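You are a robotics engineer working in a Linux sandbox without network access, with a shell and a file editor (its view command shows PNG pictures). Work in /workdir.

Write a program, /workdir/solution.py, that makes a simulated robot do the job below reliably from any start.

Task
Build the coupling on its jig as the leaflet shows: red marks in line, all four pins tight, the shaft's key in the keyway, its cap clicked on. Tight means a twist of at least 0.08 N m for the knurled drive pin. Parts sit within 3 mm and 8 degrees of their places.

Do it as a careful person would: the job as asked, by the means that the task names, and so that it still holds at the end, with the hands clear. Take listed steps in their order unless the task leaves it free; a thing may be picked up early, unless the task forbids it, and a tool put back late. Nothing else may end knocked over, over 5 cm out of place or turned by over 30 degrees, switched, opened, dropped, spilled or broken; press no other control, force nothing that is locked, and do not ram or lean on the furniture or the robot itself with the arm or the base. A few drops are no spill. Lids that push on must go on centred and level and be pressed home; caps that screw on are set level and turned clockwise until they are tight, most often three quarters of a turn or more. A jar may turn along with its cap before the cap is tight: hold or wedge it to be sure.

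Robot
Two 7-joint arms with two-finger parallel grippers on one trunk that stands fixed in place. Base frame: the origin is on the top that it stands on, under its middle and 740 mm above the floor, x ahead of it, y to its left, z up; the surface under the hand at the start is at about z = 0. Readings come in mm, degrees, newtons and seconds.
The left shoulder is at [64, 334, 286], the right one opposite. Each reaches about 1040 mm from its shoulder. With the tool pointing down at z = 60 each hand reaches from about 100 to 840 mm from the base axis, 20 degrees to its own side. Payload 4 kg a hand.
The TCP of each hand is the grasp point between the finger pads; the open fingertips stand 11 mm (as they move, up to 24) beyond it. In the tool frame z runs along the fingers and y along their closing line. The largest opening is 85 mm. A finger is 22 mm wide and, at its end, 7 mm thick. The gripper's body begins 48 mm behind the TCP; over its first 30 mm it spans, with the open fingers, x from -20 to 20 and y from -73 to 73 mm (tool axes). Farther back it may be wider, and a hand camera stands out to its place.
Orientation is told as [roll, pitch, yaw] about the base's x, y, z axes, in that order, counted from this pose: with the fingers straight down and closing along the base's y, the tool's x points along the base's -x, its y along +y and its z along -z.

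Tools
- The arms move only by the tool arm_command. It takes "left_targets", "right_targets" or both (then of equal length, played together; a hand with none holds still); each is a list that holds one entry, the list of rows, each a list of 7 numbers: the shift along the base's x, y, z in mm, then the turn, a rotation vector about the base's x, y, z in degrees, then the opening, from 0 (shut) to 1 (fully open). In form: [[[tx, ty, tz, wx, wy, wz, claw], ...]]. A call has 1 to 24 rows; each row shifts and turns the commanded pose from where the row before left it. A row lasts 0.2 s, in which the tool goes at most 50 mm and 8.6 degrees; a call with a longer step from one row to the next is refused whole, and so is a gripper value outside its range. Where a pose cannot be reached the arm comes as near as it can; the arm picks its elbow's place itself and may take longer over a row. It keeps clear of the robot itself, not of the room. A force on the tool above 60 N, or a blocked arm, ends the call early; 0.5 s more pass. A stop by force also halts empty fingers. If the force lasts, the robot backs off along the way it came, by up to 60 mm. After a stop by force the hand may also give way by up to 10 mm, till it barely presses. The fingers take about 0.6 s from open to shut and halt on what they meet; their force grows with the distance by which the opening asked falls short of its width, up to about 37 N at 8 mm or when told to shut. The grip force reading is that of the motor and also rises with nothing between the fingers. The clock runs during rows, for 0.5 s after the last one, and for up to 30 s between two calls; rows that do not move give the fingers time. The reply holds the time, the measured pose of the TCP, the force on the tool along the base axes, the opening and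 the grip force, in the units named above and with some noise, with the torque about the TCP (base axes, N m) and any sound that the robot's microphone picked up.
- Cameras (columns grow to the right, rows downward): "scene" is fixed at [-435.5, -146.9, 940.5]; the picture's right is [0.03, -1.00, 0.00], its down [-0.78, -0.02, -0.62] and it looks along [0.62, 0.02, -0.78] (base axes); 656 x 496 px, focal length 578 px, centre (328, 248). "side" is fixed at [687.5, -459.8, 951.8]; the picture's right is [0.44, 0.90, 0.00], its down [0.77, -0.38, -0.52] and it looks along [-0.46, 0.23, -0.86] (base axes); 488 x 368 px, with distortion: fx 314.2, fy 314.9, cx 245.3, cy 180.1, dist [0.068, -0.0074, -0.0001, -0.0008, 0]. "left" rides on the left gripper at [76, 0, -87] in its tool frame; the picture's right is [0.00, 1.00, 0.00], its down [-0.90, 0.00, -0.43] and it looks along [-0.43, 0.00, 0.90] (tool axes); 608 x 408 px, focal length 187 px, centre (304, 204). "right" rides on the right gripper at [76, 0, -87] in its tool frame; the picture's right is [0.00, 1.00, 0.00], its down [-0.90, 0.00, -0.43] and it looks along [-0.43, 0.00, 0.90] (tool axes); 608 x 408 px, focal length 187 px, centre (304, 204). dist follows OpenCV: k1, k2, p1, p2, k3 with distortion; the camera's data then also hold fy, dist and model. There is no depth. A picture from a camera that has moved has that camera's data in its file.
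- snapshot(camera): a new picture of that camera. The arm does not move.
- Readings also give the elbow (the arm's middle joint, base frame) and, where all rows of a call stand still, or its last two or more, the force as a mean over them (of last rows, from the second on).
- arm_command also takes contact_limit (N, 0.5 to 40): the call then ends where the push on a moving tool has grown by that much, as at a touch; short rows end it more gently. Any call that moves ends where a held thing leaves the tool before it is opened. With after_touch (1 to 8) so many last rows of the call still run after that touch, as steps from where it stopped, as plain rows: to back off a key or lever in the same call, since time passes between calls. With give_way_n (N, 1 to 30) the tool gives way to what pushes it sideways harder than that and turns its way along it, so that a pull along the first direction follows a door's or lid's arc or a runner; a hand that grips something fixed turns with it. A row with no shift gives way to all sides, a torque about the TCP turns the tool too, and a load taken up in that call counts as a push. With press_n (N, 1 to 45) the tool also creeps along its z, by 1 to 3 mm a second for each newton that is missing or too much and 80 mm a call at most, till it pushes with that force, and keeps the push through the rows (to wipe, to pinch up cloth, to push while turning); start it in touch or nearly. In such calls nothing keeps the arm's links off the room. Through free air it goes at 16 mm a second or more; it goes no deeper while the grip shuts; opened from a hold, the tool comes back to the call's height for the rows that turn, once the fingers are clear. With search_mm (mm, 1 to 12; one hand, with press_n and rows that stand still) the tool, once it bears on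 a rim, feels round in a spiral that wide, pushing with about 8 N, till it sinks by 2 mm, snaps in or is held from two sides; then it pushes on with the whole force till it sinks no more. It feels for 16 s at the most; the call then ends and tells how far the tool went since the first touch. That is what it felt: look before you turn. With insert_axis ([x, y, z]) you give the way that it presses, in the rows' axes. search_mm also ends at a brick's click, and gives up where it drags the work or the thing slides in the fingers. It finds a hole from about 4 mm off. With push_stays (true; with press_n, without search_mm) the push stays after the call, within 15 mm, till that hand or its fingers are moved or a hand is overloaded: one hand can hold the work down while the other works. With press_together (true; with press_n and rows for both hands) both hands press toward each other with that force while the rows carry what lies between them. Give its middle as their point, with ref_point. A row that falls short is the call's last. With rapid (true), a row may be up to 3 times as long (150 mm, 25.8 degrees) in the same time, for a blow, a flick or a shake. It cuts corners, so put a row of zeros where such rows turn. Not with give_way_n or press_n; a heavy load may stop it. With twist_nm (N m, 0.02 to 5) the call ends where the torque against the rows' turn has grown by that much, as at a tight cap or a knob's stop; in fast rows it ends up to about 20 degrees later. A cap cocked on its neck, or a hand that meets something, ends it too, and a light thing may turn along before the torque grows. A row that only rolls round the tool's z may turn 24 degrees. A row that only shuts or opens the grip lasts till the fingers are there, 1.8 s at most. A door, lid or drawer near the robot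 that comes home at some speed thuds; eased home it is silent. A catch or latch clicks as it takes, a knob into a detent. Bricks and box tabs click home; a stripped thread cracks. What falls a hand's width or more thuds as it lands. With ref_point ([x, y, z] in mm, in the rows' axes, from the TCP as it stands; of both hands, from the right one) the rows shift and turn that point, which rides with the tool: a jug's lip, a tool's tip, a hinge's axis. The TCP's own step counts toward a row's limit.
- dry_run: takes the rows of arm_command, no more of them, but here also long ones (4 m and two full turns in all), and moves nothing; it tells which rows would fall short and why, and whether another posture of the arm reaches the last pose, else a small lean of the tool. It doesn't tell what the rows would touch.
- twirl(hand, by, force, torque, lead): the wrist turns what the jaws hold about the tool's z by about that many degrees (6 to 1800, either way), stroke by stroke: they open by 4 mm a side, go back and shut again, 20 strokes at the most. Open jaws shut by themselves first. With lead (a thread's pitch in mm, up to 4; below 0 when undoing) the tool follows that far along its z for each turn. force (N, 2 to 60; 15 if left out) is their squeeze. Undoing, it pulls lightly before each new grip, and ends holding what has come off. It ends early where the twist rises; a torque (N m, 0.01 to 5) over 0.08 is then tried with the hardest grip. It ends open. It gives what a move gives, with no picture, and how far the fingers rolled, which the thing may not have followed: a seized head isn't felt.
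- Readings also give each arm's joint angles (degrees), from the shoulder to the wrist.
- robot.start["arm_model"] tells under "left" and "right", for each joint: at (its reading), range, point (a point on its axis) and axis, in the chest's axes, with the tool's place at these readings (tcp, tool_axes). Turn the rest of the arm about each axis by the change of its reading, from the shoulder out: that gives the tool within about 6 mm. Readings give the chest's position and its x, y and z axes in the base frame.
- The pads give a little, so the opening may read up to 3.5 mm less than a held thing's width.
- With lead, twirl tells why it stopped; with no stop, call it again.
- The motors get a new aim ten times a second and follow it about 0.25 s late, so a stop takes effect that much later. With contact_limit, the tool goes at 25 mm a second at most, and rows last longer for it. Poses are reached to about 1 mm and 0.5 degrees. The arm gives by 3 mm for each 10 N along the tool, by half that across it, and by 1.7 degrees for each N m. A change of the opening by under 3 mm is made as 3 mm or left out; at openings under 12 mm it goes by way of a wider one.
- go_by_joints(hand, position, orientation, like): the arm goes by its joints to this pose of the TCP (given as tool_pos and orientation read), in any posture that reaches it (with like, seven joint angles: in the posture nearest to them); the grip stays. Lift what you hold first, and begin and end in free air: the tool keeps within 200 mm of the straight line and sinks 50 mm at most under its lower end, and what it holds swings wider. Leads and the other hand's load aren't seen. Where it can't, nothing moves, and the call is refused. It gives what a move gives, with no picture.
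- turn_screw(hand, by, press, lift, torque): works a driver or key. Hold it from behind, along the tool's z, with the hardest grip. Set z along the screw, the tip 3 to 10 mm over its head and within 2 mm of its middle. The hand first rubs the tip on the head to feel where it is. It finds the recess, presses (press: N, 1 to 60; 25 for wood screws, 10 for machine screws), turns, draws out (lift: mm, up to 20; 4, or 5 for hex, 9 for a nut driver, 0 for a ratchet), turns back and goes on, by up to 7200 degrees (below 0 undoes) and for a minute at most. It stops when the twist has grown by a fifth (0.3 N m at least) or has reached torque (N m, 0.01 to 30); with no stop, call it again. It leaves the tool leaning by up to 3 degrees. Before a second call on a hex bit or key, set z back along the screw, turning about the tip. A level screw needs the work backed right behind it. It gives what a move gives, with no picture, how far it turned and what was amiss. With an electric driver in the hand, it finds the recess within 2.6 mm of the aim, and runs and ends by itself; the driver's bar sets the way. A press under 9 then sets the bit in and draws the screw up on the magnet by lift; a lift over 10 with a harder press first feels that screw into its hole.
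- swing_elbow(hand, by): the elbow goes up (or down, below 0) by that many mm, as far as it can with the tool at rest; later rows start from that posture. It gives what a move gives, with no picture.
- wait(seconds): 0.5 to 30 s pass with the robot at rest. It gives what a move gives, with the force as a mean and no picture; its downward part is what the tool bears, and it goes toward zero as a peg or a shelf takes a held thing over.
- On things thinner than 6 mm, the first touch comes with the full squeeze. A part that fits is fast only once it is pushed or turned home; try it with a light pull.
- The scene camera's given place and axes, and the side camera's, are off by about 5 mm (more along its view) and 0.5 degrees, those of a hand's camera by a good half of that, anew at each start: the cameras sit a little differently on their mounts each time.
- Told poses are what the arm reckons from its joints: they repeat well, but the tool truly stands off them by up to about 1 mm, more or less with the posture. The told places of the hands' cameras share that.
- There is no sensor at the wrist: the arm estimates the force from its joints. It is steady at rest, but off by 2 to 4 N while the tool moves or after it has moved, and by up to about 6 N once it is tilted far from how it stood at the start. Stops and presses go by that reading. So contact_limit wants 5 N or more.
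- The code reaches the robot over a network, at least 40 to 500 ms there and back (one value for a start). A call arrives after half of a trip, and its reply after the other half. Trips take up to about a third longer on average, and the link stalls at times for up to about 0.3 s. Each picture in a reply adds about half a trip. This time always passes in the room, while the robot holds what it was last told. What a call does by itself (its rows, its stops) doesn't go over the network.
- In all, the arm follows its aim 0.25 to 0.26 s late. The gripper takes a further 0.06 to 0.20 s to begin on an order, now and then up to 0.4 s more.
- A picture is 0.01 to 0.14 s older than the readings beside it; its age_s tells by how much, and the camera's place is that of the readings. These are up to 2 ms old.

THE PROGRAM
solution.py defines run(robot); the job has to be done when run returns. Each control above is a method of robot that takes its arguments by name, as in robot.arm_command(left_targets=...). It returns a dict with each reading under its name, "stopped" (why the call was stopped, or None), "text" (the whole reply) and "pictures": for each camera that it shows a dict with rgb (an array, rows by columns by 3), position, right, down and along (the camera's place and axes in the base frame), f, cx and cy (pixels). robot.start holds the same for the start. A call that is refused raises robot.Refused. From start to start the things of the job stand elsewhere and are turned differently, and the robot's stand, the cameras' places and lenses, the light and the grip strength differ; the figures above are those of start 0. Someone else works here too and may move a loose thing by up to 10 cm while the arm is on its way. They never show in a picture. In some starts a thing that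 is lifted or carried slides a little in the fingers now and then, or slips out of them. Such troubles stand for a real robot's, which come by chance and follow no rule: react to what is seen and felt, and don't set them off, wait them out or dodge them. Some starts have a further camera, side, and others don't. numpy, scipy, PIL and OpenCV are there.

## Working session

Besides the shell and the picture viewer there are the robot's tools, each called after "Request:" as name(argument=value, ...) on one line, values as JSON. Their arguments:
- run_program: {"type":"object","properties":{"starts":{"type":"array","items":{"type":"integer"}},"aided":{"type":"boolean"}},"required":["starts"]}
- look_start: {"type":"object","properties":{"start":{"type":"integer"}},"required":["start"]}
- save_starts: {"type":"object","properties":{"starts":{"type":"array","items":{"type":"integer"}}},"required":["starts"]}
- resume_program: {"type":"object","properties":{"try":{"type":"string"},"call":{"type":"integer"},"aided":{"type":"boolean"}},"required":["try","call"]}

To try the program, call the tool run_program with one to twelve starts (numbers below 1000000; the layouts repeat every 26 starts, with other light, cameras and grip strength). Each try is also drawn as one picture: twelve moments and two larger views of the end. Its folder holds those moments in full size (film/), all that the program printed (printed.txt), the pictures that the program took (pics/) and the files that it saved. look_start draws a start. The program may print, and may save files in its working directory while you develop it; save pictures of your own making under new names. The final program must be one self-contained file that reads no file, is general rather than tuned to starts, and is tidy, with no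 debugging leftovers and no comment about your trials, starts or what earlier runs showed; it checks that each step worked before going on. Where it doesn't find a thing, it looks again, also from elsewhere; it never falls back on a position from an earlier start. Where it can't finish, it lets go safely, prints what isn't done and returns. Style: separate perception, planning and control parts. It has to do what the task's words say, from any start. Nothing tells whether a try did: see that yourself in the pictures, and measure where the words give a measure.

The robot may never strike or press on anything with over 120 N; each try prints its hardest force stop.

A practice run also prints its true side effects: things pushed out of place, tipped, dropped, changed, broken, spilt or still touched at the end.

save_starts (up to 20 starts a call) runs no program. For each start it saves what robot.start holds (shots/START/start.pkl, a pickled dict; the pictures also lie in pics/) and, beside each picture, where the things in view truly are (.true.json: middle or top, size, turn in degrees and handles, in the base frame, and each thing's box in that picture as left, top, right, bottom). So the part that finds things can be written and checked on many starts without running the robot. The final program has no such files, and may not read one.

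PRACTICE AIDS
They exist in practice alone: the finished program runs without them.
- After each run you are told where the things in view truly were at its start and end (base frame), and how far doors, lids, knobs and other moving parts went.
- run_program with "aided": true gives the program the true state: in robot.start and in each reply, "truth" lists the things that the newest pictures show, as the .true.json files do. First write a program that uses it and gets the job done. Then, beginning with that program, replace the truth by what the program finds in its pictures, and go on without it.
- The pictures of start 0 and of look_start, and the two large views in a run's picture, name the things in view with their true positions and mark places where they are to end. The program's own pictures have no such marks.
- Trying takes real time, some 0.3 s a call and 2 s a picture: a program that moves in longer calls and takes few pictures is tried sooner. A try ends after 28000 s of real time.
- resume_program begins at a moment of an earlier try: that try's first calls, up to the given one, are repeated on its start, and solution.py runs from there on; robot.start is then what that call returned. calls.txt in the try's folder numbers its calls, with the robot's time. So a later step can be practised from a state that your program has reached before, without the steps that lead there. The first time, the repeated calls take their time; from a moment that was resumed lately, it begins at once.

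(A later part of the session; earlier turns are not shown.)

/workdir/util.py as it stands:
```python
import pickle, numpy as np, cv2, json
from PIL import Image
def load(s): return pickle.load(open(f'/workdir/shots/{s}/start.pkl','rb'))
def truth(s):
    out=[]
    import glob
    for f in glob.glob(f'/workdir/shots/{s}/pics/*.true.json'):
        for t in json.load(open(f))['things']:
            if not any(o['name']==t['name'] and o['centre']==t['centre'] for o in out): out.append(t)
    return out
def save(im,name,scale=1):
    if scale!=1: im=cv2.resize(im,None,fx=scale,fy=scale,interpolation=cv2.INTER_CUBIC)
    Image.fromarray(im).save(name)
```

View /workdir/tmp/m0.png

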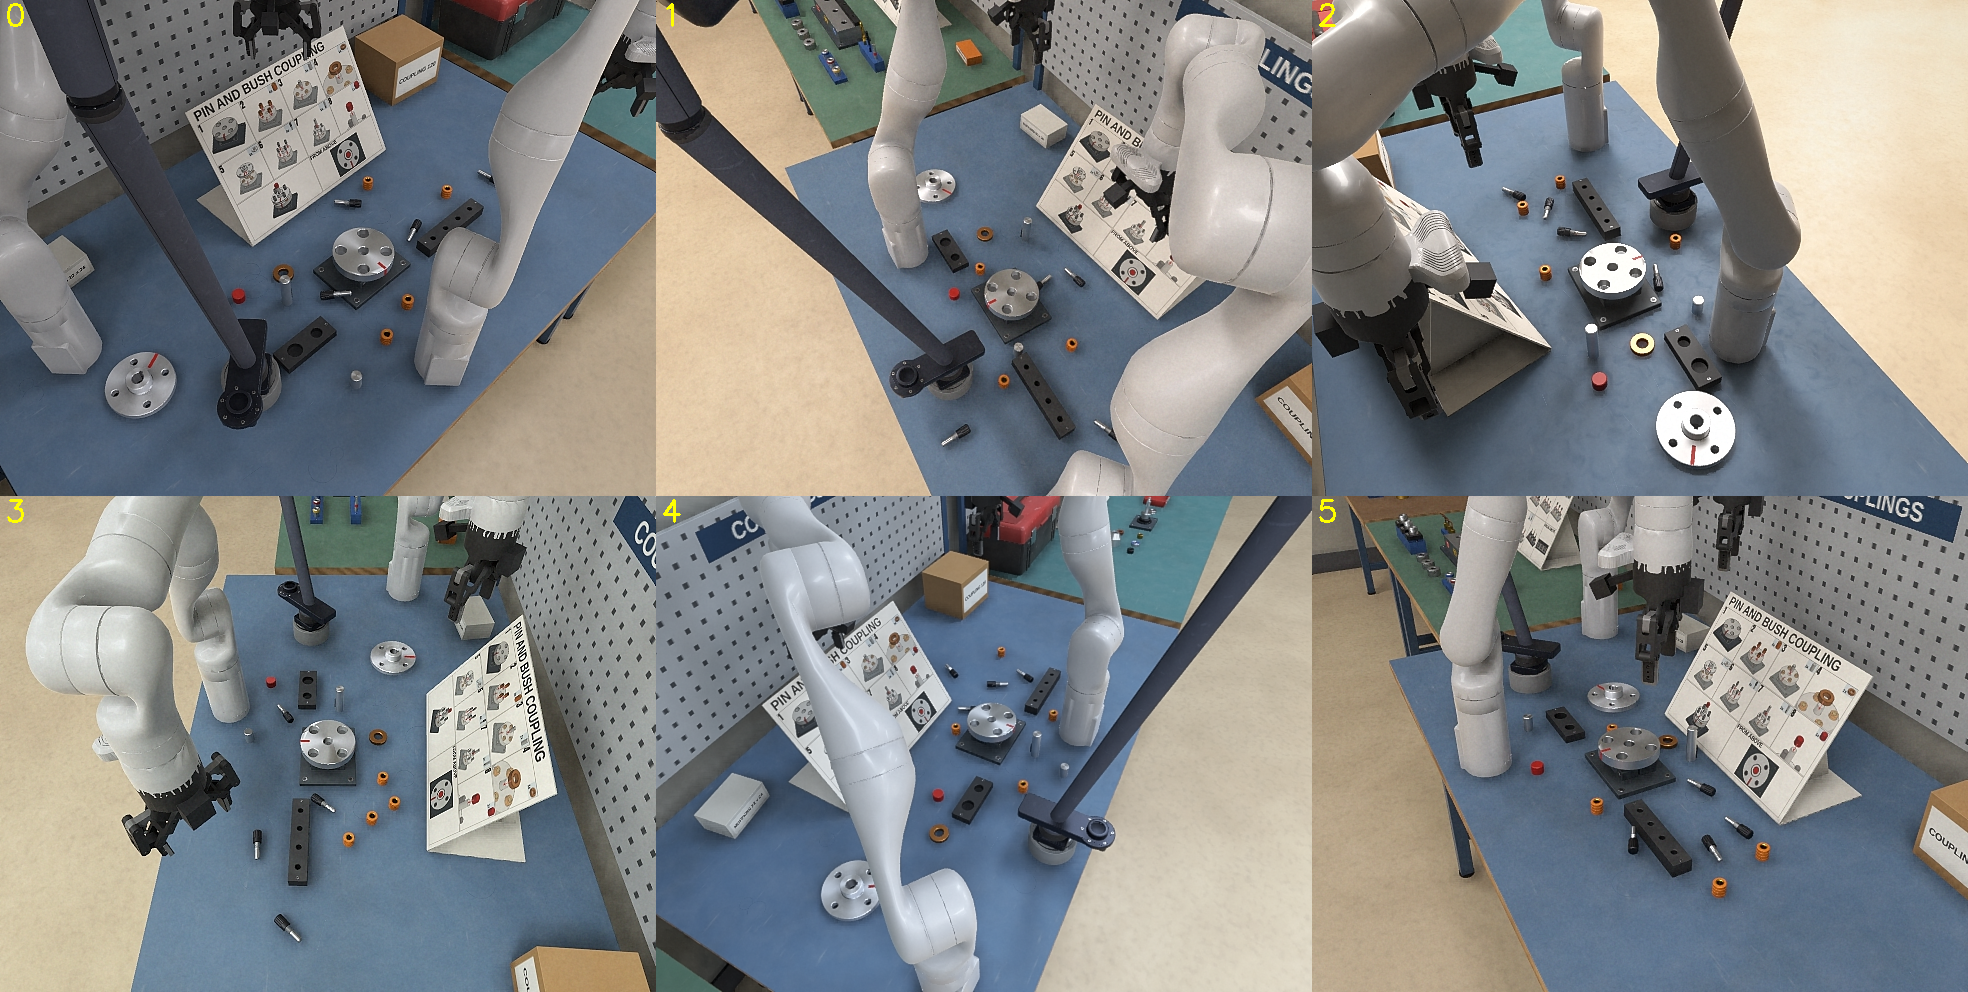

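View /workdir/tmp/m1.png

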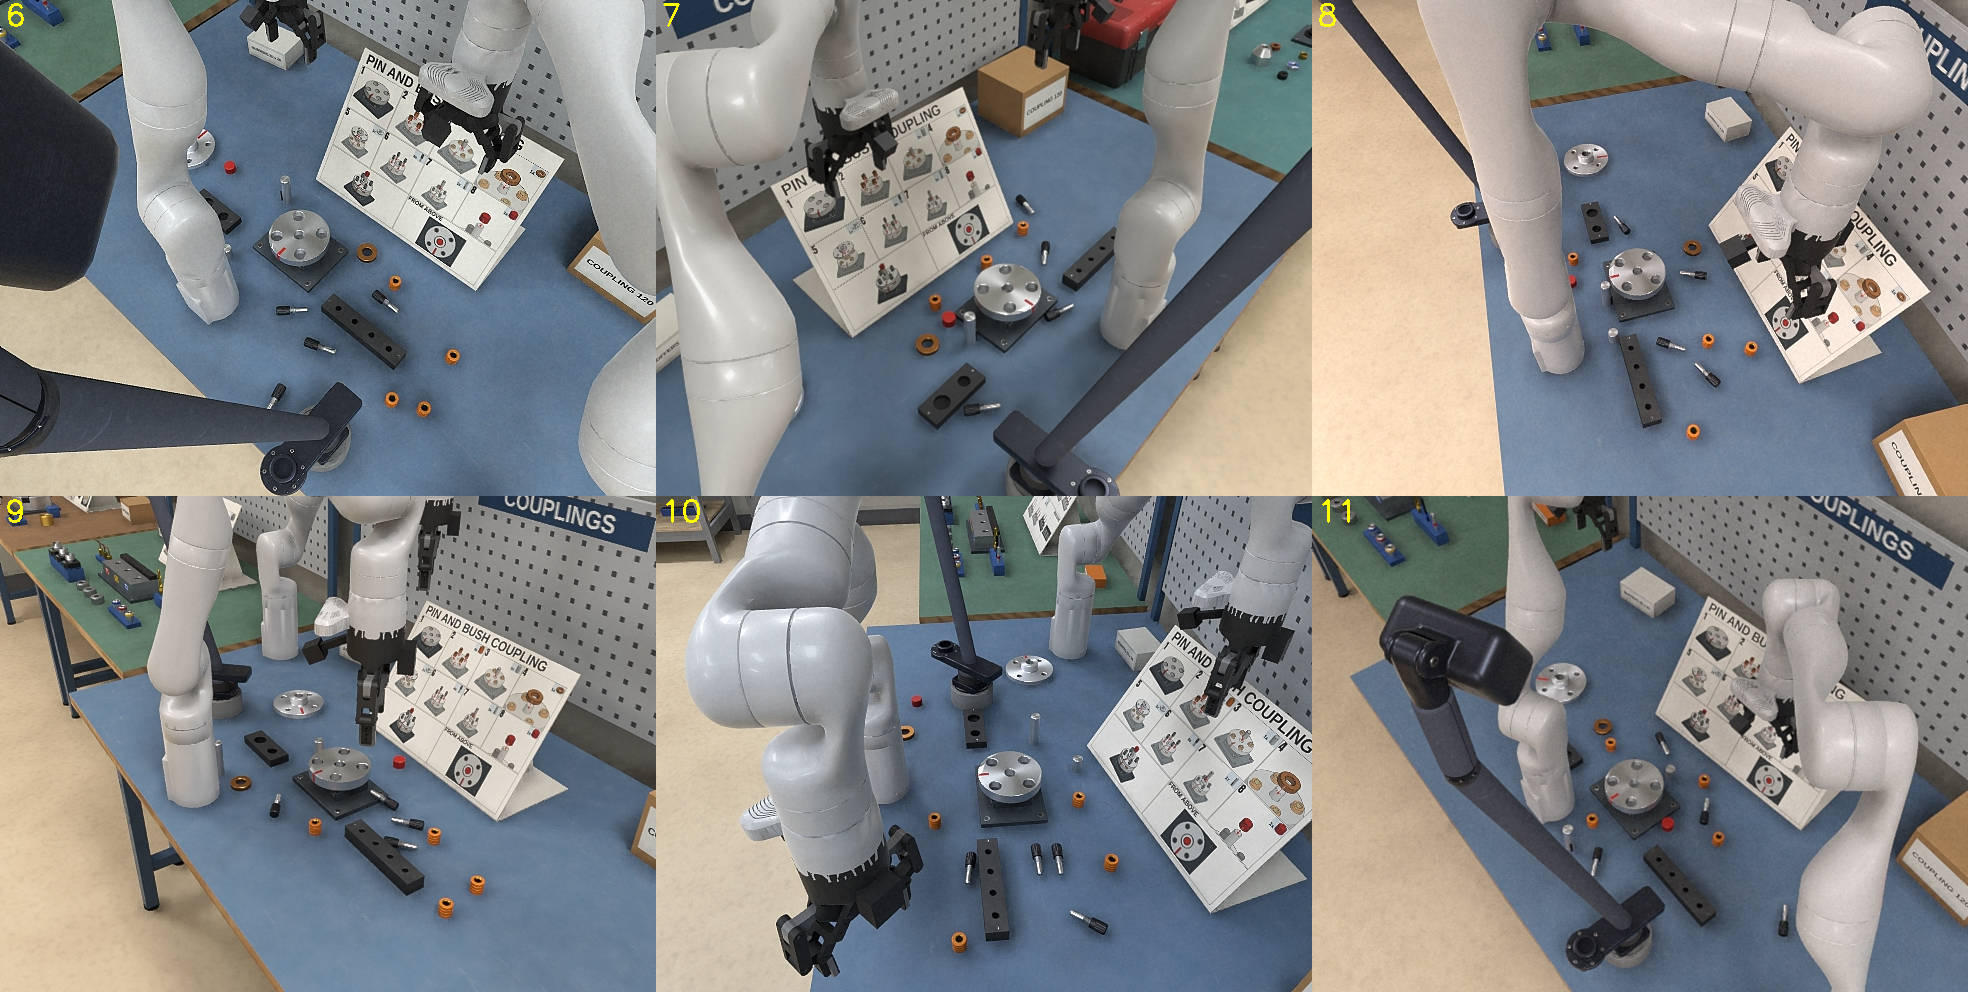

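View /workdir/tmp/m2.png

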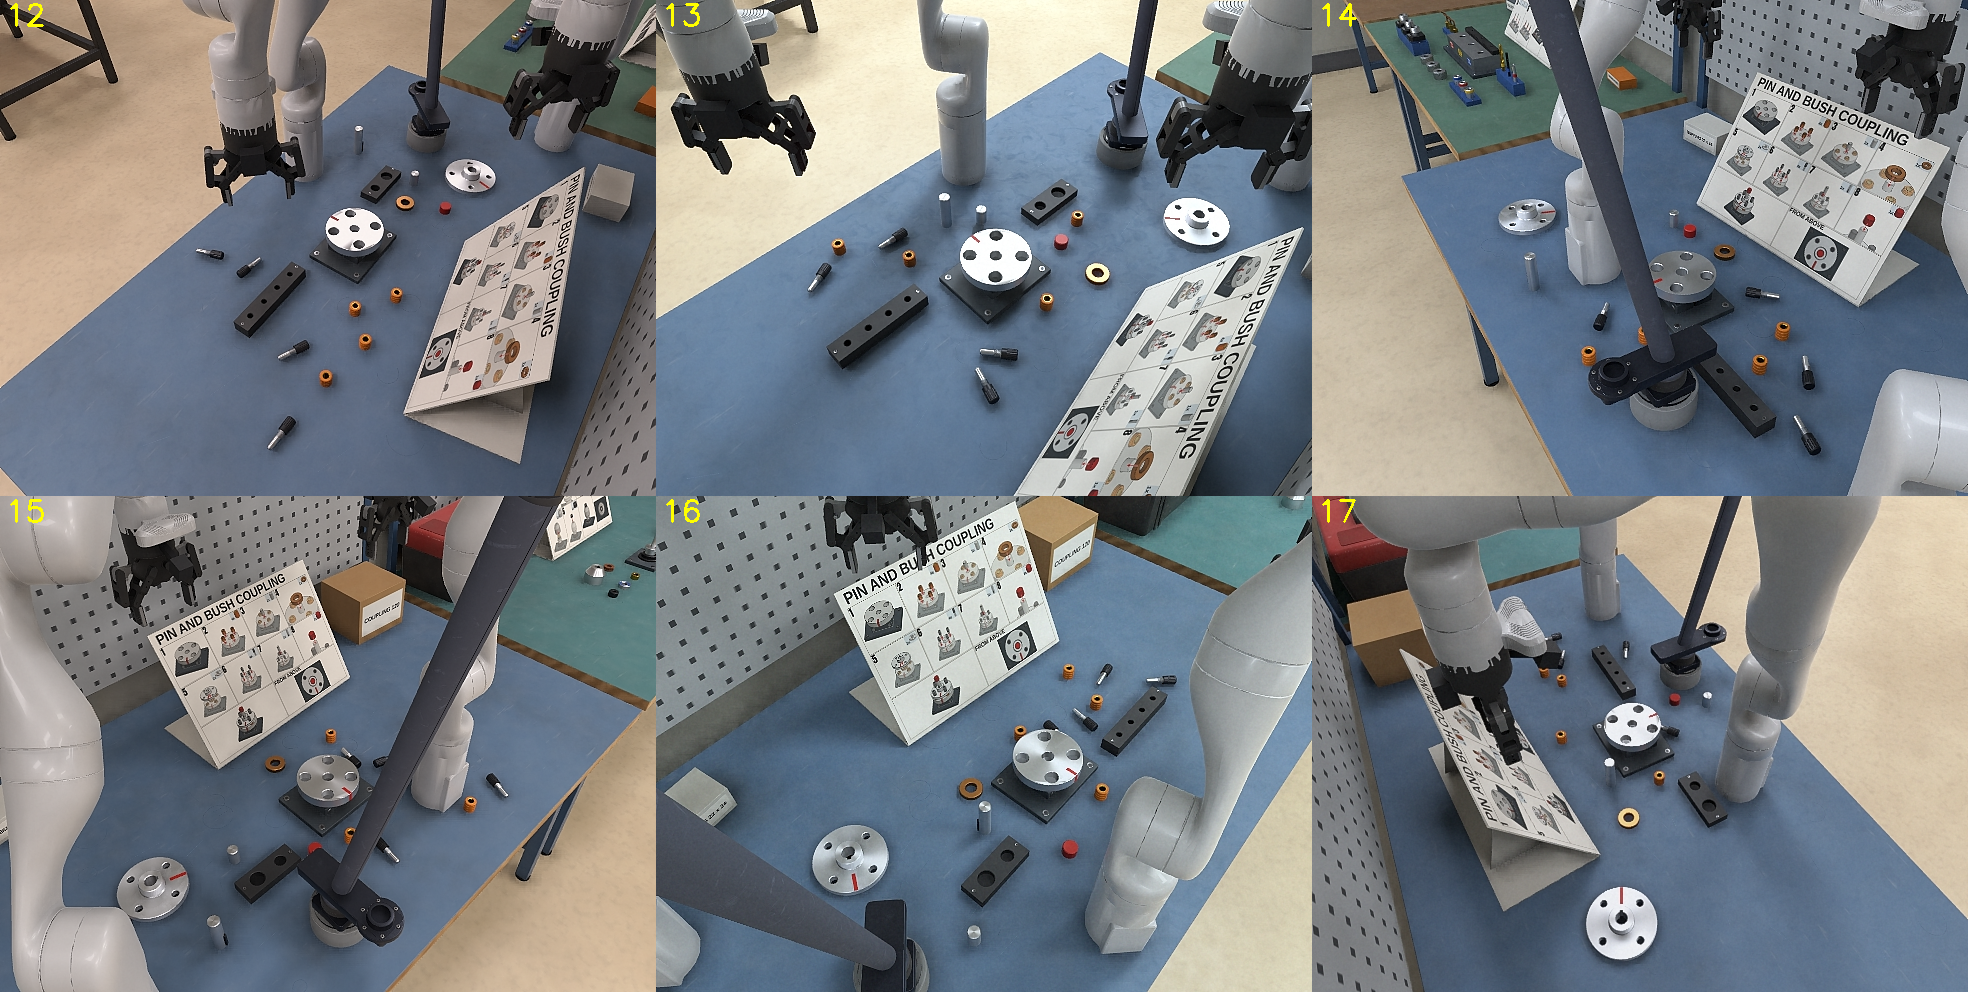

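View /workdir/tmp/m3.png

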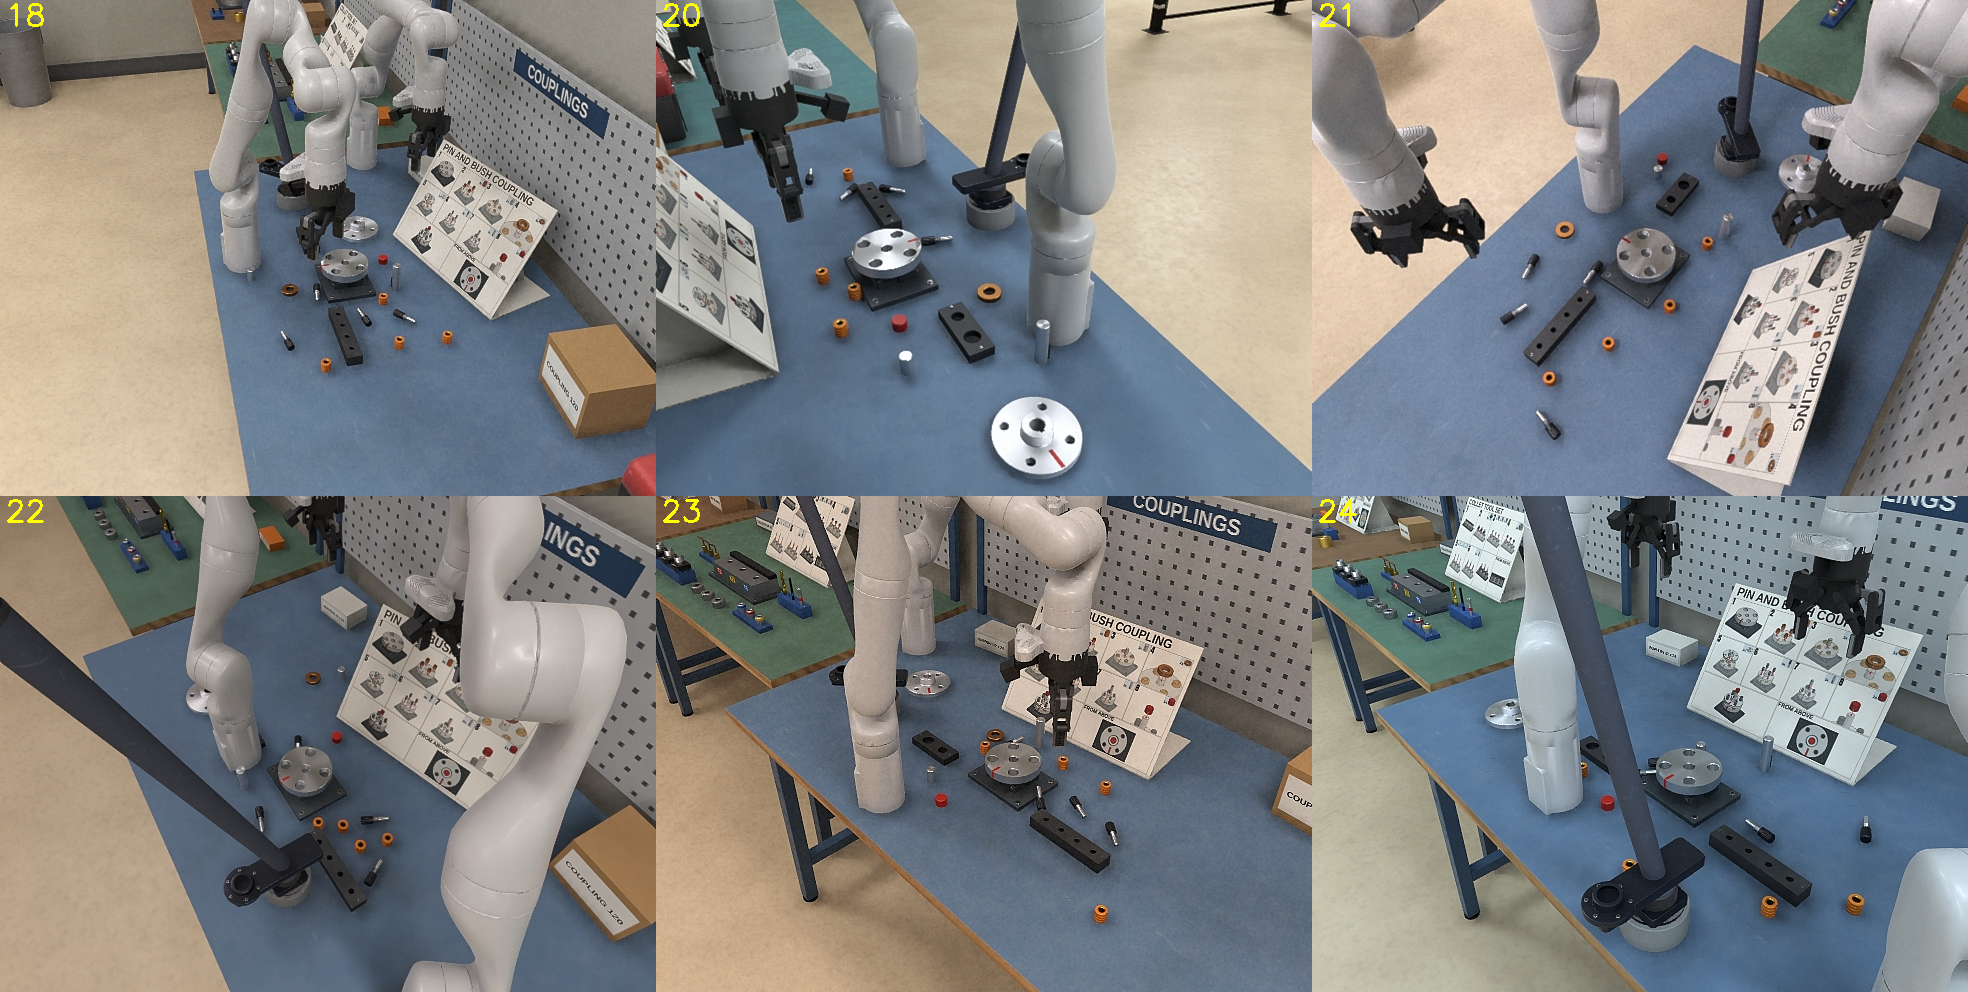

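```bash
cd /workdir; python3 -c "
from util import *
import os
S=[s for s in range(26) if os.path.exists(f'shots/{s}/start.pkl')]
ab={'buffer bush':'B','centring spigot':'Sp','bronze spacer':'Ring','coupling flange':'F','keyed shaft':'Sh','shaft cap':'C','knurled drive pin':'P','leaflet':'L'}
for s in S:
    T=sorted(truth(s),key=lambda t:t['name'])
    print(s,' '.join('%s(%d,%d%s)'%(ab.get(t['name'],t['name']),t['centre'][0],t['centre'][1],(',z%d,t%d'%(t['centre'][2],t['tilt']) if t['tilt'] not in(0,90) or (t['tilt']==90)!=(t['name'][0:2]=='kn') else '')+(',y%d'%t['yaw'] if t['name']=='leaflet' else '')) for t in T))
print({(t['name'],tuple(t['size'])) for s in S for t in truth(s)})
"
```

```text
0 Ring(243,-33) B(101,-235) B(178,-277) B(496,-204) B(475,-379) Sp(11,-179) F(-4,194) Sh(180,-47) P(438,-160) P(190,-140,z15,t102) P(529,-483) P(360,-299) L(531,-36,y-43) C(184,48)
1 Ring(250,285) buffer box(600,540) B(185,194) B(260,-74) B(384,-171) B(91,-70) Sp(152,-27) F(209,498) Sh(333,226) P(370,66) P(293,90) P(-44,-114) P(219,-252) L(538,103,y-83) C(99,166)
2 Ring(209,269) buffer box(600,590) B(41,84) B(304,47) B(284,-147) B(182,-194) Sp(86,246) F(205,440) Sh(290,245) P(237,-126) P(116,147) P(287,-208) P(217,-36) L(492,24,y-77) C(304,303)
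3 Ring(377,-141) B(521,-251) B(510,-378) B(463,-222) B(511,-310) Sp(169,-358) F(228,84) Sh(249,-142) P(170,-250) P(553,-578) P(416,-356) P(388,-515) L(578,-58,y-52) C(69,-207)
4 Ring(221,88) buffer box(650,240) B(111,-101) B(374,-535) B(135,-350) B(337,-191) Sp(44,-184) coupling carton(640,-740) F(305,273) Sh(129,-213) P(345,-277) P(270,-472) P(468,-396) P(322,-402) L(506,-81,y-91) C(273,5)
5 Ring(381,-150) B(569,-534) B(261,-157) B(317,-403) B(622,-432) Sp(82,-188) F(213,-9) Sh(441,-189) P(570,-376) P(482,-283) P(406,-464) P(541,-447) L(560,-126,y-46) C(163,-323)
6 Ring(334,172) B(264,-84) B(154,-100) B(130,-49) B(313,85) Sp(143,381) F(279,659) Sh(322,389) P(271,74) P(-6,105) P(139,199) P(120,110) L(503,169,y-90) C(300,543)
7 Ring(300,-64) B(348,-275) B(198,-600) B(352,-136) B(356,-398) Sp(4,-77) F(420,189) Sh(250,-122) P(145,-35) P(279,-374) P(400,-462) P(169,-277) L(495,-201,y-93) C(309,-127)
8 Ring(402,-156) B(428,-431) B(126,-117) B(351,-392) B(262,-552) Sp(168,-331) F(223,204) Sh(176,-245) P(258,-44) P(277,-379) P(325,-455) P(378,-229) L(573,-304,y-86) C(109,-174)
9 Ring(138,-286) B(525,-381) B(554,-550) B(601,-489) B(313,-398) Sp(266,-141) F(176,50) Sh(84,-254) P(475,-347) P(226,-344) P(469,-409) P(424,-294,z15,t103) L(560,-85,y-46) C(438,-154)
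10 Ring(-27,-195) B(378,-126) B(498,-214) B(395,-484) B(203,-338) Sp(325,-48) F(38,179) Sh(207,-36) P(524,-329) P(319,-374) P(397,-285) P(424,-262) L(534,-1,y-31) C(-87,-99)
11 Ring(258,422) buffer box(600,690) B(239,366) B(338,166) B(96,236) B(270,46) Sp(294,226) F(256,588) Sh(30,219) P(333,299) P(256,-155) P(49,159) P(295,112) L(493,179,y-84) C(213,136)
12 Ring(224,-118) B(627,-371) B(569,-289) B(495,-292) B(478,-206) Sp(156,-77) F(162,63) Sh(16,-184) P(708,-459) P(301,-568) P(353,-486) P(563,-421) L(587,-58,y-34) C(258,-32)
13 Ring(325,-82) B(201,-108) B(391,-175) B(281,-547) B(305,-416) Sp(200,-290) F(199,118) Sh(209,-357) P(258,-453) P(487,-254) P(349,-570) P(540,-274) L(581,-38,y-34) C(256,-142)
14 Ring(296,242) buffer box(550,640) B(163,-23) B(-58,129) B(42,123) B(242,14) Sp(264,377) F(10,555) Sh(-65,341) P(6,203) P(219,-69) P(277,105) P(138,-152) L(472,219,y-83) C(275,332)
15 Ring(341,-153) B(314,-290) B(215,-448) B(-15,-343) B(98,-127) Sp(215,53) coupling carton(590,-690) F(266,189) Sh(104,166) P(182,-326) P(-26,-425) P(241,-276) P(30,-152) L(522,-266,y-87) C(123,-60)
16 Ring(313,-128) B(493,-384) B(285,-353) B(582,-344) B(425,-227) Sp(48,-117) F(191,74) Sh(231,-144) P(570,-415) P(456,-354) P(548,-529) P(426,-297) L(626,-119,y-51) C(181,-280)
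17 Ring(297,299) B(337,54) B(200,249) B(295,-159) B(269,-109) Sp(-4,113) coupling carton(590,-390) F(399,472) Sh(291,206) P(80,-139) P(122,142,z13,t100) P(239,-186) P(234,-275) L(491,141,y-85) C(58,71)
18 Ring(235,-369) B(458,-288) B(648,-336) B(457,-556) B(562,-408) Sp(121,-378) F(244,-37) Sh(457,-222) P(334,-530) P(446,-366) P(532,-316) P(302,-347) L(574,-28,y-30) C(378,-135)
20 Ring(118,213) B(361,39) B(324,107) B(370,183) B(210,-295) Sp(307,306) coupling carton(640,-440) F(200,497) Sh(119,382) P(287,-339) P(232,-224) P(143,-189) P(135,31) L(555,4,y-95) C(283,213)
21 Ring(141,-426) B(231,-121) B(366,-230) B(426,-361) B(477,-477) Sp(19,-194) F(71,153) Sh(209,-78) P(226,-506) P(262,-376) P(556,-487) P(330,-541) L(532,-85,y-36) C(-29,-174)
22 Ring(331,454) buffer box(550,640) B(159,39) B(117,71) B(221,-36) B(164,-19) Sp(399,420) F(66,541) Sh(25,244) P(160,-78) P(182,273,z14,t101) P(228,18) P(17,148) L(462,131,y-75) C(277,249)
23 Ring(291,-100) B(529,-290) B(268,-158) B(444,-208) B(487,-628) Sp(156,-266) F(105,125) Sh(395,-129) P(530,-427) P(333,-132) P(389,-330,z14,t102) P(469,-351) L(525,-41,y-39) C(184,-339)
24 Ring(170,496) buffer box(650,640) B(34,94) B(134,355) B(139,-97) B(237,-177) Sp(353,246) F(148,647) Sh(419,131) P(215,268,z14,t102) P(273,271,z14,t101) P(403,-98) P(262,21) L(582,201,y-86) C(112,247)
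25 Ring(222,-392) B(387,-116) B(520,-307) B(316,-393) B(586,-566) Sp(147,-74) F(88,87) Sh(2,-213) P(496,-619) P(257,-131) P(463,-423) P(595,-389) L(603,-63,y-31) C(337,-133)
{('buffer box', (120.0, 80.0, 52.0)), ('leaflet', (420.0, 193.0, 265.0)), ('bronze spacer', (42.0, 42.0, 10.0)), ('knurled drive pin', (17.0, 17.0, 60.0)), ('coupling flange', (120.0, 120.0, 30.0)), ('coupling carton', (170.0, 150.0, 130.0)), ('centring spigot', (20.0, 20.0, 34.0)), ('shaft cap', (25.0, 25.0, 18.0)), ('buffer bush', (22.0, 22.0, 24.0)), ('keyed shaft', (20.0, 23.0, 76.0))}
```

```bash
cd /workdir; cat > solution.py <<'E'
import numpy as np, time, pickle
from scipy.spatial.transform import Rotation as Rot
R0=np.diag([-1.,1,-1])
def ori(o): return Rot.from_euler('xyz',o,degrees=True).as_matrix()@R0
class H:
    def __init__(s,robot,side):
        s.r=robot;s.side=side;s.last=robot.start
        s.p=np.array(robot.start[side+'_tool_pos']);s.R=ori(robot.start[side+'_orientation']);s.claw=1.
    def move(s,p,R=None,claw=None,**kw):
        R=s.R if R is None else R
        if claw is not None:s.claw=claw
        d=np.array(p,float)-s.p; w=Rot.from_matrix(R@s.R.T).as_rotvec(degrees=True)
        n=int(max(np.linalg.norm(d)/40,np.linalg.norm(w)/8,1))+1
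        rows=[[*(d/n),*(w/n),s.claw]]*n
        while rows:
            s.last=s.r.arm_command(**{s.side+'_targets':[rows[:24]]},**kw);rows=rows[24:]
        s.p=np.array(p,float);s.R=R
        print(s.last['text']);print(list(s.last.keys()),list(s.last['pictures'].keys()))
        return s.last
def yaw(a,tilt=0): return Rot.from_euler('z',a,degrees=True).as_matrix()@Rot.from_euler('y',tilt,degrees=True).as_matrix()@R0
def run(robot):
    print([a for a in dir(robot) if not a.startswith('_')])
    print(robot.start.keys())
    L=H(robot,'left')
    out=[]
    def snap():
        r=robot.snapshot(camera='left');out.append(r);print(r['text'])
    L.move([300,-30,366]);snap()
    L.move([330,-150,250],yaw(47,-25));snap()
    L.move([410,-130,200],yaw(47,-25));snap()
    L.move([300,-180,250],yaw(0));snap()
    L.move([310,-180,120],yaw(0));snap()
    L.move([310,-180,250],yaw(0));
    print(robot.dry_run(left_targets=[[[-314,374,-200,0,0,0,1]]]))
    print(robot.dry_run(right_targets=[[[-412,808,-250,0,0,0,1]]]))
    pickle.dump(out,open('out.pkl','wb'))
E
```

```text
(no output)
```

Request:
run_program(starts=[0], aided=true)

```text
start 0: the program ran to its end; ended at 13 s after 13 calls; force stops 0; side effects: none; picture: runs/003_start0/film.png
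truly, at the start (base frame, mm): buffer bush middle [101.0, -235.0, 12.0], turned 129.0 degrees; buffer bush middle [178.0, -277.0, 12.0], turned 96.0 degrees; buffer bush middle [496.0, -204.0, 12.0], turned 83.0 degrees; buffer bush middle [475.0, -379.0, 12.0], turned -118.0 degrees; centring spigot middle [11.0, -179.0, 17.0], turned 35.0 degrees; bronze spacer middle [243.0, -33.0, 5.0], turned -54.0 degrees; coupling flange middle [-4.0, 194.0, 15.0], turned 73.0 degrees; keyed shaft middle [180.0, -47.0, 38.0], turned 50.0 degrees; shaft cap middle [184.0, 48.0, 9.0], turned 22.0 degrees; knurled drive pin middle [438.0, -160.0, 9.0], turned 92.0 degrees; knurled drive pin middle [190.0, -140.0, 15.0], turned 111.0 degrees; knurled drive pin middle [529.0, -483.0, 9.0], turned 51.0 degrees; knurled drive pin middle [360.0, -299.0, 9.0], turned 156.0 degrees; leaflet middle [531.0, -36.0, 133.0], turned -43.0 degrees
truly, at the end (base frame, mm): buffer bush middle [101.0, -235.0, 12.0], turned 129.0 degrees; buffer bush middle [178.0, -277.0, 12.0], turned 96.0 degrees; buffer bush middle [496.0, -204.0, 12.0], turned 83.0 degrees; buffer bush middle [475.0, -379.0, 12.0], turned -118.0 degrees; centring spigot middle [11.0, -179.0, 17.0], turned 35.0 degrees; bronze spacer middle [243.0, -33.0, 5.0], turned -54.0 degrees; coupling flange middle [-4.0, 194.0, 15.0], turned 73.0 degrees; keyed shaft middle [180.0, -47.0, 38.0], turned 50.0 degrees; shaft cap middle [184.0, 48.0, 9.0], turned 22.0 degrees; knurled drive pin middle [438.0, -160.0, 9.0], turned 92.0 degrees; knurled drive pin middle [190.0, -140.0, 15.0], turned 111.0 degrees; knurled drive pin middle [529.0, -483.0, 9.0], turned 51.0 degrees; knurled drive pin middle [360.0, -299.0, 9.0],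 turned 156.0 degrees; leaflet middle [531.0, -36.0, 133.0], turned -43.0 degrees
7.0]}, {'name': 'leaflet', 'centre': [531.0, -36.0, 133.0], 'size': [420.0, 193.0, 265.0], 'yaw': -43.0, 'tilt': 0, 'foot_top_z': [0.0, 265.0]}], 'pictures': {}}
{'stopped': None, 'text': 'right hand would fall short: row 1 (row 1: the arm would meet the other arm; short by 529.0 mm and 0.0 degrees; another posture of the arm reaches the last pose)', 'right hand would fall short': 'row 1 (row 1: the arm would meet the other arm; short by 529.0 mm and 0.0 degrees; another posture of the arm reaches the last pose)', 'truth': [{'name': 'buffer bush', 'centre': [101.0, -235.0, 12.0], 'size': [22.0, 22.0, 24.0], 'yaw': 129.0, 'tilt': 0, 'foot_top_z': [0.0, 24.0]}, {'name': 'buffer bush', 'centre': [178.0, -277.0, 12.0], 'size': [22.0, 22.0, 24.0], 'yaw': 96.0, 'tilt': 0, 'foot_top_z': [0.0, 24.0]}, {'name': 'buffer bush', 'centre': [496.0, -204.0, 12.0], 'size': [22.0, 22.0, 24.0], 'yaw': 83.0, 'tilt': 0, 'foot_top_z': [0.0, 24.0]}, {'name': 'buffer bush', 'centre': [475.0, -379.0, 12.0], 'size': [22.0, 22.0, 24.0], 'yaw': -118.0, 'tilt': 0, 'foot_top_z': [0.0, 24.0]}, {'name': 'centring spigot', 'centre': [11.0, -179.0, 17.0], 'size': [20.0, 20.0, 34.0], 'yaw': 35.0, 'tilt': 0, 'foot_top_z': [0.0, 34.0]}, {'name': 'bronze spacer', 'centre': [243.0, -33.0, 5.0], 'size': [42.0, 42.0, 10.0], 'yaw': -54.0, 'tilt': 0, 'foot_top_z': [0.0, 10.0]}, {'name': 'coupling flange', 'centre': [-4.0, 194.0, 15.0], 'size': [120.0, 120.0, 30.0], 'yaw': 73.0, 'tilt': 0, 'foot_top_z': [0.0, 30.0]}, {'name': 'keyed shaft', 'centre': [180.0, -47.0, 38.0], 'size': [20.0, 23.0, 76.0], 'yaw': 50.0, 'tilt': 0, 'foot_top_z': [0.0, 76.0]}, {'name': 'shaft cap', 'centre': [184.0, 48.0, 9.0], 'size': [25.0, 25.0, 18.0], 'yaw':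 22.0, 'tilt': 0, 'foot_top_z': [0.0, 18.0]}, {'name': 'knurled drive pin', 'centre': [438.0, -160.0, 9.0], 'size': [17.0, 17.0, 60.0], 'yaw': 92.0, 'tilt': 90, 'foot_top_z': [0.0, 17.0]}, {'name': 'knurled drive pin', 'centre': [190.0, -140.0, 15.0], 'size': [17.0, 17.0, 60.0], 'yaw': 111.0, 'tilt': 102, 'foot_top_z': [-1.0, 30.0]}, {'name': 'knurled drive pin', 'centre': [529.0, -483.0, 9.0], 'size': [17.0, 17.0, 60.0], 'yaw': 51.0, 'tilt': 90, 'foot_top_z': [0.0, 17.0]}, {'name': 'knurled drive pin', 'centre': [360.0, -299.0, 9.0], 'size': [17.0, 17.0, 60.0], 'yaw': 156.0, 'tilt': 90, 'foot_top_z': [0.0, 17.0]}, {'name': 'leaflet', 'centre': [531.0, -36.0, 133.0], 'size': [420.0, 193.0, 265.0], 'yaw': -43.0, 'tilt': 0, 'foot_top_z': [0.0, 265.0]}], 'pictures': {}}
```

```bash
cd /workdir; ls -R runs/003_start0; cat runs/003_start0/calls.txt; cut -c1-400 runs/003_start0/printed.txt | head -90; tail -2 runs/003_start0/printed.txt | cut -c1-500
```

```text
runs/003_start0:
calls.txt
film
film.png
out.pkl
pics
printed.txt
solution.py

runs/003_start0/film:
00_0s.png
01_0s.png
02_6s.png
03_6s.png
04_6s.png
05_6s.png
06_12s.png
07_12s.png
08_12s.png
09_12s.png
10_13s.png
11_13s.png

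runs/003_start0/pics:
000_left.json
000_left.png
000_right.json
000_right.png
000_scene.json
000_scene.png
000_side.json
000_side.png
002_left.json
002_left.png
004_left.json
004_left.png
007_left.json
007_left.png
009_left.json
009_left.png
011_left.json
011_left.png
1 1.6 s arm_command
2 1.9 s snapshot
3 4.1 s arm_command
4 4.4 s snapshot
5 6.0 s arm_command
6 6.2 s snapshot
7 8.5 s arm_command
8 8.8 s snapshot
9 10.4 s arm_command
10 10.7 s snapshot
11 12.4 s arm_command
12 12.6 s dry_run
13 12.8 s dry_run
['Refused', 'start']
dict_keys(['stopped', 'text', 'time_s', 'left_tool_pos', 'left_orientation', 'left_wrist_force', 'left_ft_torque', 'left_grip_width', 'left_grasp_force', 'left_joint angles', 'left_elbow', 'right_tool_pos', 'right_orientation', 'right_wrist_force', 'right_ft_torque', 'right_grip_width', 'right_grasp_force', 'right_joint angles', 'right_elbow', 'chest position', 'chest axes', 'truth', 'pictures', '
time_s: 1.6
left_tool_pos: [300.0, -29.9, 366.1]
left_orientation: [0.0, -0.1, 0.0]
left_wrist_force: [1.8, -2.0, -0.2]
left_ft_torque: [0.41, 0.17, 0.03]
left_grip_width: 85.2
left_grasp_force: 0.1
left_joint angles: [52.3, 16.5, -5.5, 76.2, 1.7, 87.3, 122.3]
left_elbow: [136.9, 238.9, 688.9]
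right_tool_pos: [408.2, -614.3, 297.1]
right_orientation: [0.0, 0.1, 0.1]
right_wrist_force: [0.3, -0.1, -0.7]
right_ft_torque: [0.0, 0.06, 0.01]
right_grip_width: 85.2
right_grasp_force: 0.1
right_joint angles: [-30.3, 20.1, 13.0, 83.9, -4.5, 76.6, -136.3]
right_elbow: [183.1, -408.1, 680.0]
left joints allow a turn about the tool's z of: [60.0, -350.0]
chest position: [0.1, -0.0, 285.7]
chest axes: [[1.0, 0.0, 0.0], [0.0, 1.0, 0.0], [0.0, 0.0, 1.0]]
['stopped', 'text', 'time_s', 'left_tool_pos', 'left_orientation', 'left_wrist_force', 'left_ft_torque', 'left_grip_width', 'left_grasp_force', 'left_joint angles', 'left_elbow', 'right_tool_pos', 'right_orientation', 'right_wrist_force', 'right_ft_torque', 'right_grip_width', 'right_grasp_force', 'right_joint angles', 'right_elbow', "left joints allow a turn about the tool's z of", 'chest positio
taken
time_s: 4.1
left_tool_pos: [329.7, -150.1, 249.6]
left_orientation: [-0.1, -25.0, 47.3]
left_wrist_force: [1.5, 1.5, -1.2]
left_ft_torque: [0.13, 0.08, -0.16]
left_grip_width: 85.2
left_grasp_force: 0.1
left_joint angles: [76.3, 44.3, 8.8, 56.2, 16.1, 91.3, 62.1]
left_elbow: [134.9, 45.1, 586.0]
right_tool_pos: [408.2, -614.3, 297.3]
right_orientation: [0.0, 0.1, 0.1]
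right_wrist_force: [0.4, -0.3, -0.6]
right_ft_torque: [0.04, 0.06, 0.01]
right_grip_width: 85.2
right_grasp_force: 0.1
right_joint angles: [-30.3, 20.1, 13.1, 83.9, -4.5, 76.6, -136.3]
right_elbow: [183.1, -408.1, 680.9]
left joints allow a turn about the tool's z of: [120.0, -270.0]
chest position: [0.1, -0.0, 285.7]
chest axes: [[1.0, 0.0, 0.0], [0.0, 1.0, 0.0], [0.0, 0.0, 1.0]]
['stopped', 'text', 'time_s', 'left_tool_pos', 'left_orientation', 'left_wrist_force', 'left_ft_torque', 'left_grip_width', 'left_grasp_force', 'left_joint angles', 'left_elbow', 'right_tool_pos', 'right_orientation', 'right_wrist_force', 'right_ft_torque', 'right_grip_width', 'right_grasp_force', 'right_joint angles', 'right_elbow', "left joints allow a turn about the tool's z of", 'chest positio
taken
time_s: 6.0
left_tool_pos: [410.0, -129.3, 199.5]
left_orientation: [0.0, -24.9, 47.0]
left_wrist_force: [2.7, 1.2, -1.2]
left_ft_torque: [0.15, 0.09, -0.09]
left_grip_width: 85.2
left_grasp_force: 0.1
left_joint angles: [68.4, 47.7, 8.5, 58.9, 17.3, 82.6, 67.2]
left_elbow: [180.1, 42.1, 568.2]
right_tool_pos: [408.4, -614.3, 297.3]
right_orientation: [0.0, 0.1, 0.1]
right_wrist_force: [0.4, -0.4, -0.7]
right_ft_torque: [0.05, 0.07, 0.0]
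right_grip_width: 85.2
right_grasp_force: 0.0
right_joint angles: [-30.3, 20.1, 13.1, 83.9, -4.5, 76.6, -136.3]
right_elbow: [183.1, -408.1, 680.9]
left joints allow a turn about the tool's z of: [120.0, -280.0]
chest position: [0.1, -0.0, 285.7]
chest axes: [[1.0, 0.0, 0.0], [0.0, 1.0, 0.0], [0.0, 0.0, 1.0]]
['stopped', 'text', 'time_s', 'left_tool_pos', 'left_orientation', 'left_wrist_force', 'left_ft_torque', 'left_grip_width', 'left_grasp_force', 'left_joint angles', 'left_elbow', 'right_tool_pos', 'right_orientation', 'right_wrist_force', 'right_ft_torque', 'right_grip_width', 'right_grasp_force', 'right_joint angles', 'right_elbow', "left joints allow a turn about the tool's z of", 'chest positio
taken
time_s: 8.5
left_tool_pos: [300.3, -179.2, 250.2]
left_orientation: [-0.1, -0.3, -0.3]
left_wrist_force: [1.7, -0.3, -0.6]
left_ft_torque: [0.38, 0.15, -0.07]
left_grip_width: 85.2
left_grasp_force: 0.1
left_joint angles: [59.1, 37.7, -11.2, 64.0, 7.2, 78.7, 110.8]
left_elbow: [196.0, 113.2, 619.0]
right_tool_pos: [408.3, -614.3, 297.3]
right_orientation: [0.0, 0.1, 0.1]
right_wrist_force: [0.3, -0.2, -0.3]
right_ft_torque: [0.03, 0.04, 0.01]
right_grip_width: 85.2
right_grasp_force: 0.1
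right_joint angles: [-30.3, 20.1, 13.1, 83.9, -4.5, 76.6, -136.3]
right_elbow: [183.1, -408.1, 680.9]
left joints allow a turn about the tool's z of: [80.0, -320.0]
chest position: [0.1, -0.0, 285.7]
chest axes: [[1.0, 0.0, 0.0], [0.0, 1.0, 0.0], [0.0, 0.0, 1.0]]
['stopped', 'text', 'time_s', 'left_tool_pos', 'left_orientation', 'left_wrist_force', 'left_ft_torque', 'left_grip_width', 'left_grasp_force', 'left_joint angles', 'left_elbow', 'right_tool_pos', 'right_orientation', 'right_wrist_force', 'right_ft_torque', 'right_grip_width', 'right_grasp_force', 'right_joint angles', 'right_elbow', "left joints allow a turn about the tool's z of", 'chest positio
taken
{'stopped': None, 'text': 'left hand would fall short: row 1 (row 1: joint 4 at its end (1 is at the shoulder); short by 105.0 mm and 0.0 degrees; no clear posture reaches the last pose from here; it does with the tool turned by [15.0, 0.0, 0.0] degrees about the base axes)', 'left hand would fall short': 'row 1 (row 1: joint 4 at its end (1 is at the shoulder); short by 105.0 mm and 0.0 degrees; no clear posture reaches the last pose from here; it does with the tool turned by [15.0, 0.0, 0.0] d
{'stopped': None, 'text': 'right hand would fall short: row 1 (row 1: the arm would meet the other arm; short by 529.0 mm and 0.0 degrees; another posture of the arm reaches the last pose)', 'right hand would fall short': 'row 1 (row 1: the arm would meet the other arm; short by 529.0 mm and 0.0 degrees; another posture of the arm reaches the last pose)', 'truth': [{'name': 'buffer bush', 'centre': [101.0, -235.0, 12.0], 'size': [22.0, 22.0, 24.0], 'yaw': 129.0, 'tilt': 0, 'foot_top_z': [0.0, 24
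```

```bash
cd /workdir; python3 -c "
from util import *
ims=[np.array(Image.open(f'runs/003_start0/pics/{k:03d}_left.png').convert('RGB')) for k in (4,7,9,11)]
save(np.vstack([np.hstack(ims[:2]),np.hstack(ims[2:])]),'tmp/a.png',1.6)
"
```

```text
(no output)
```

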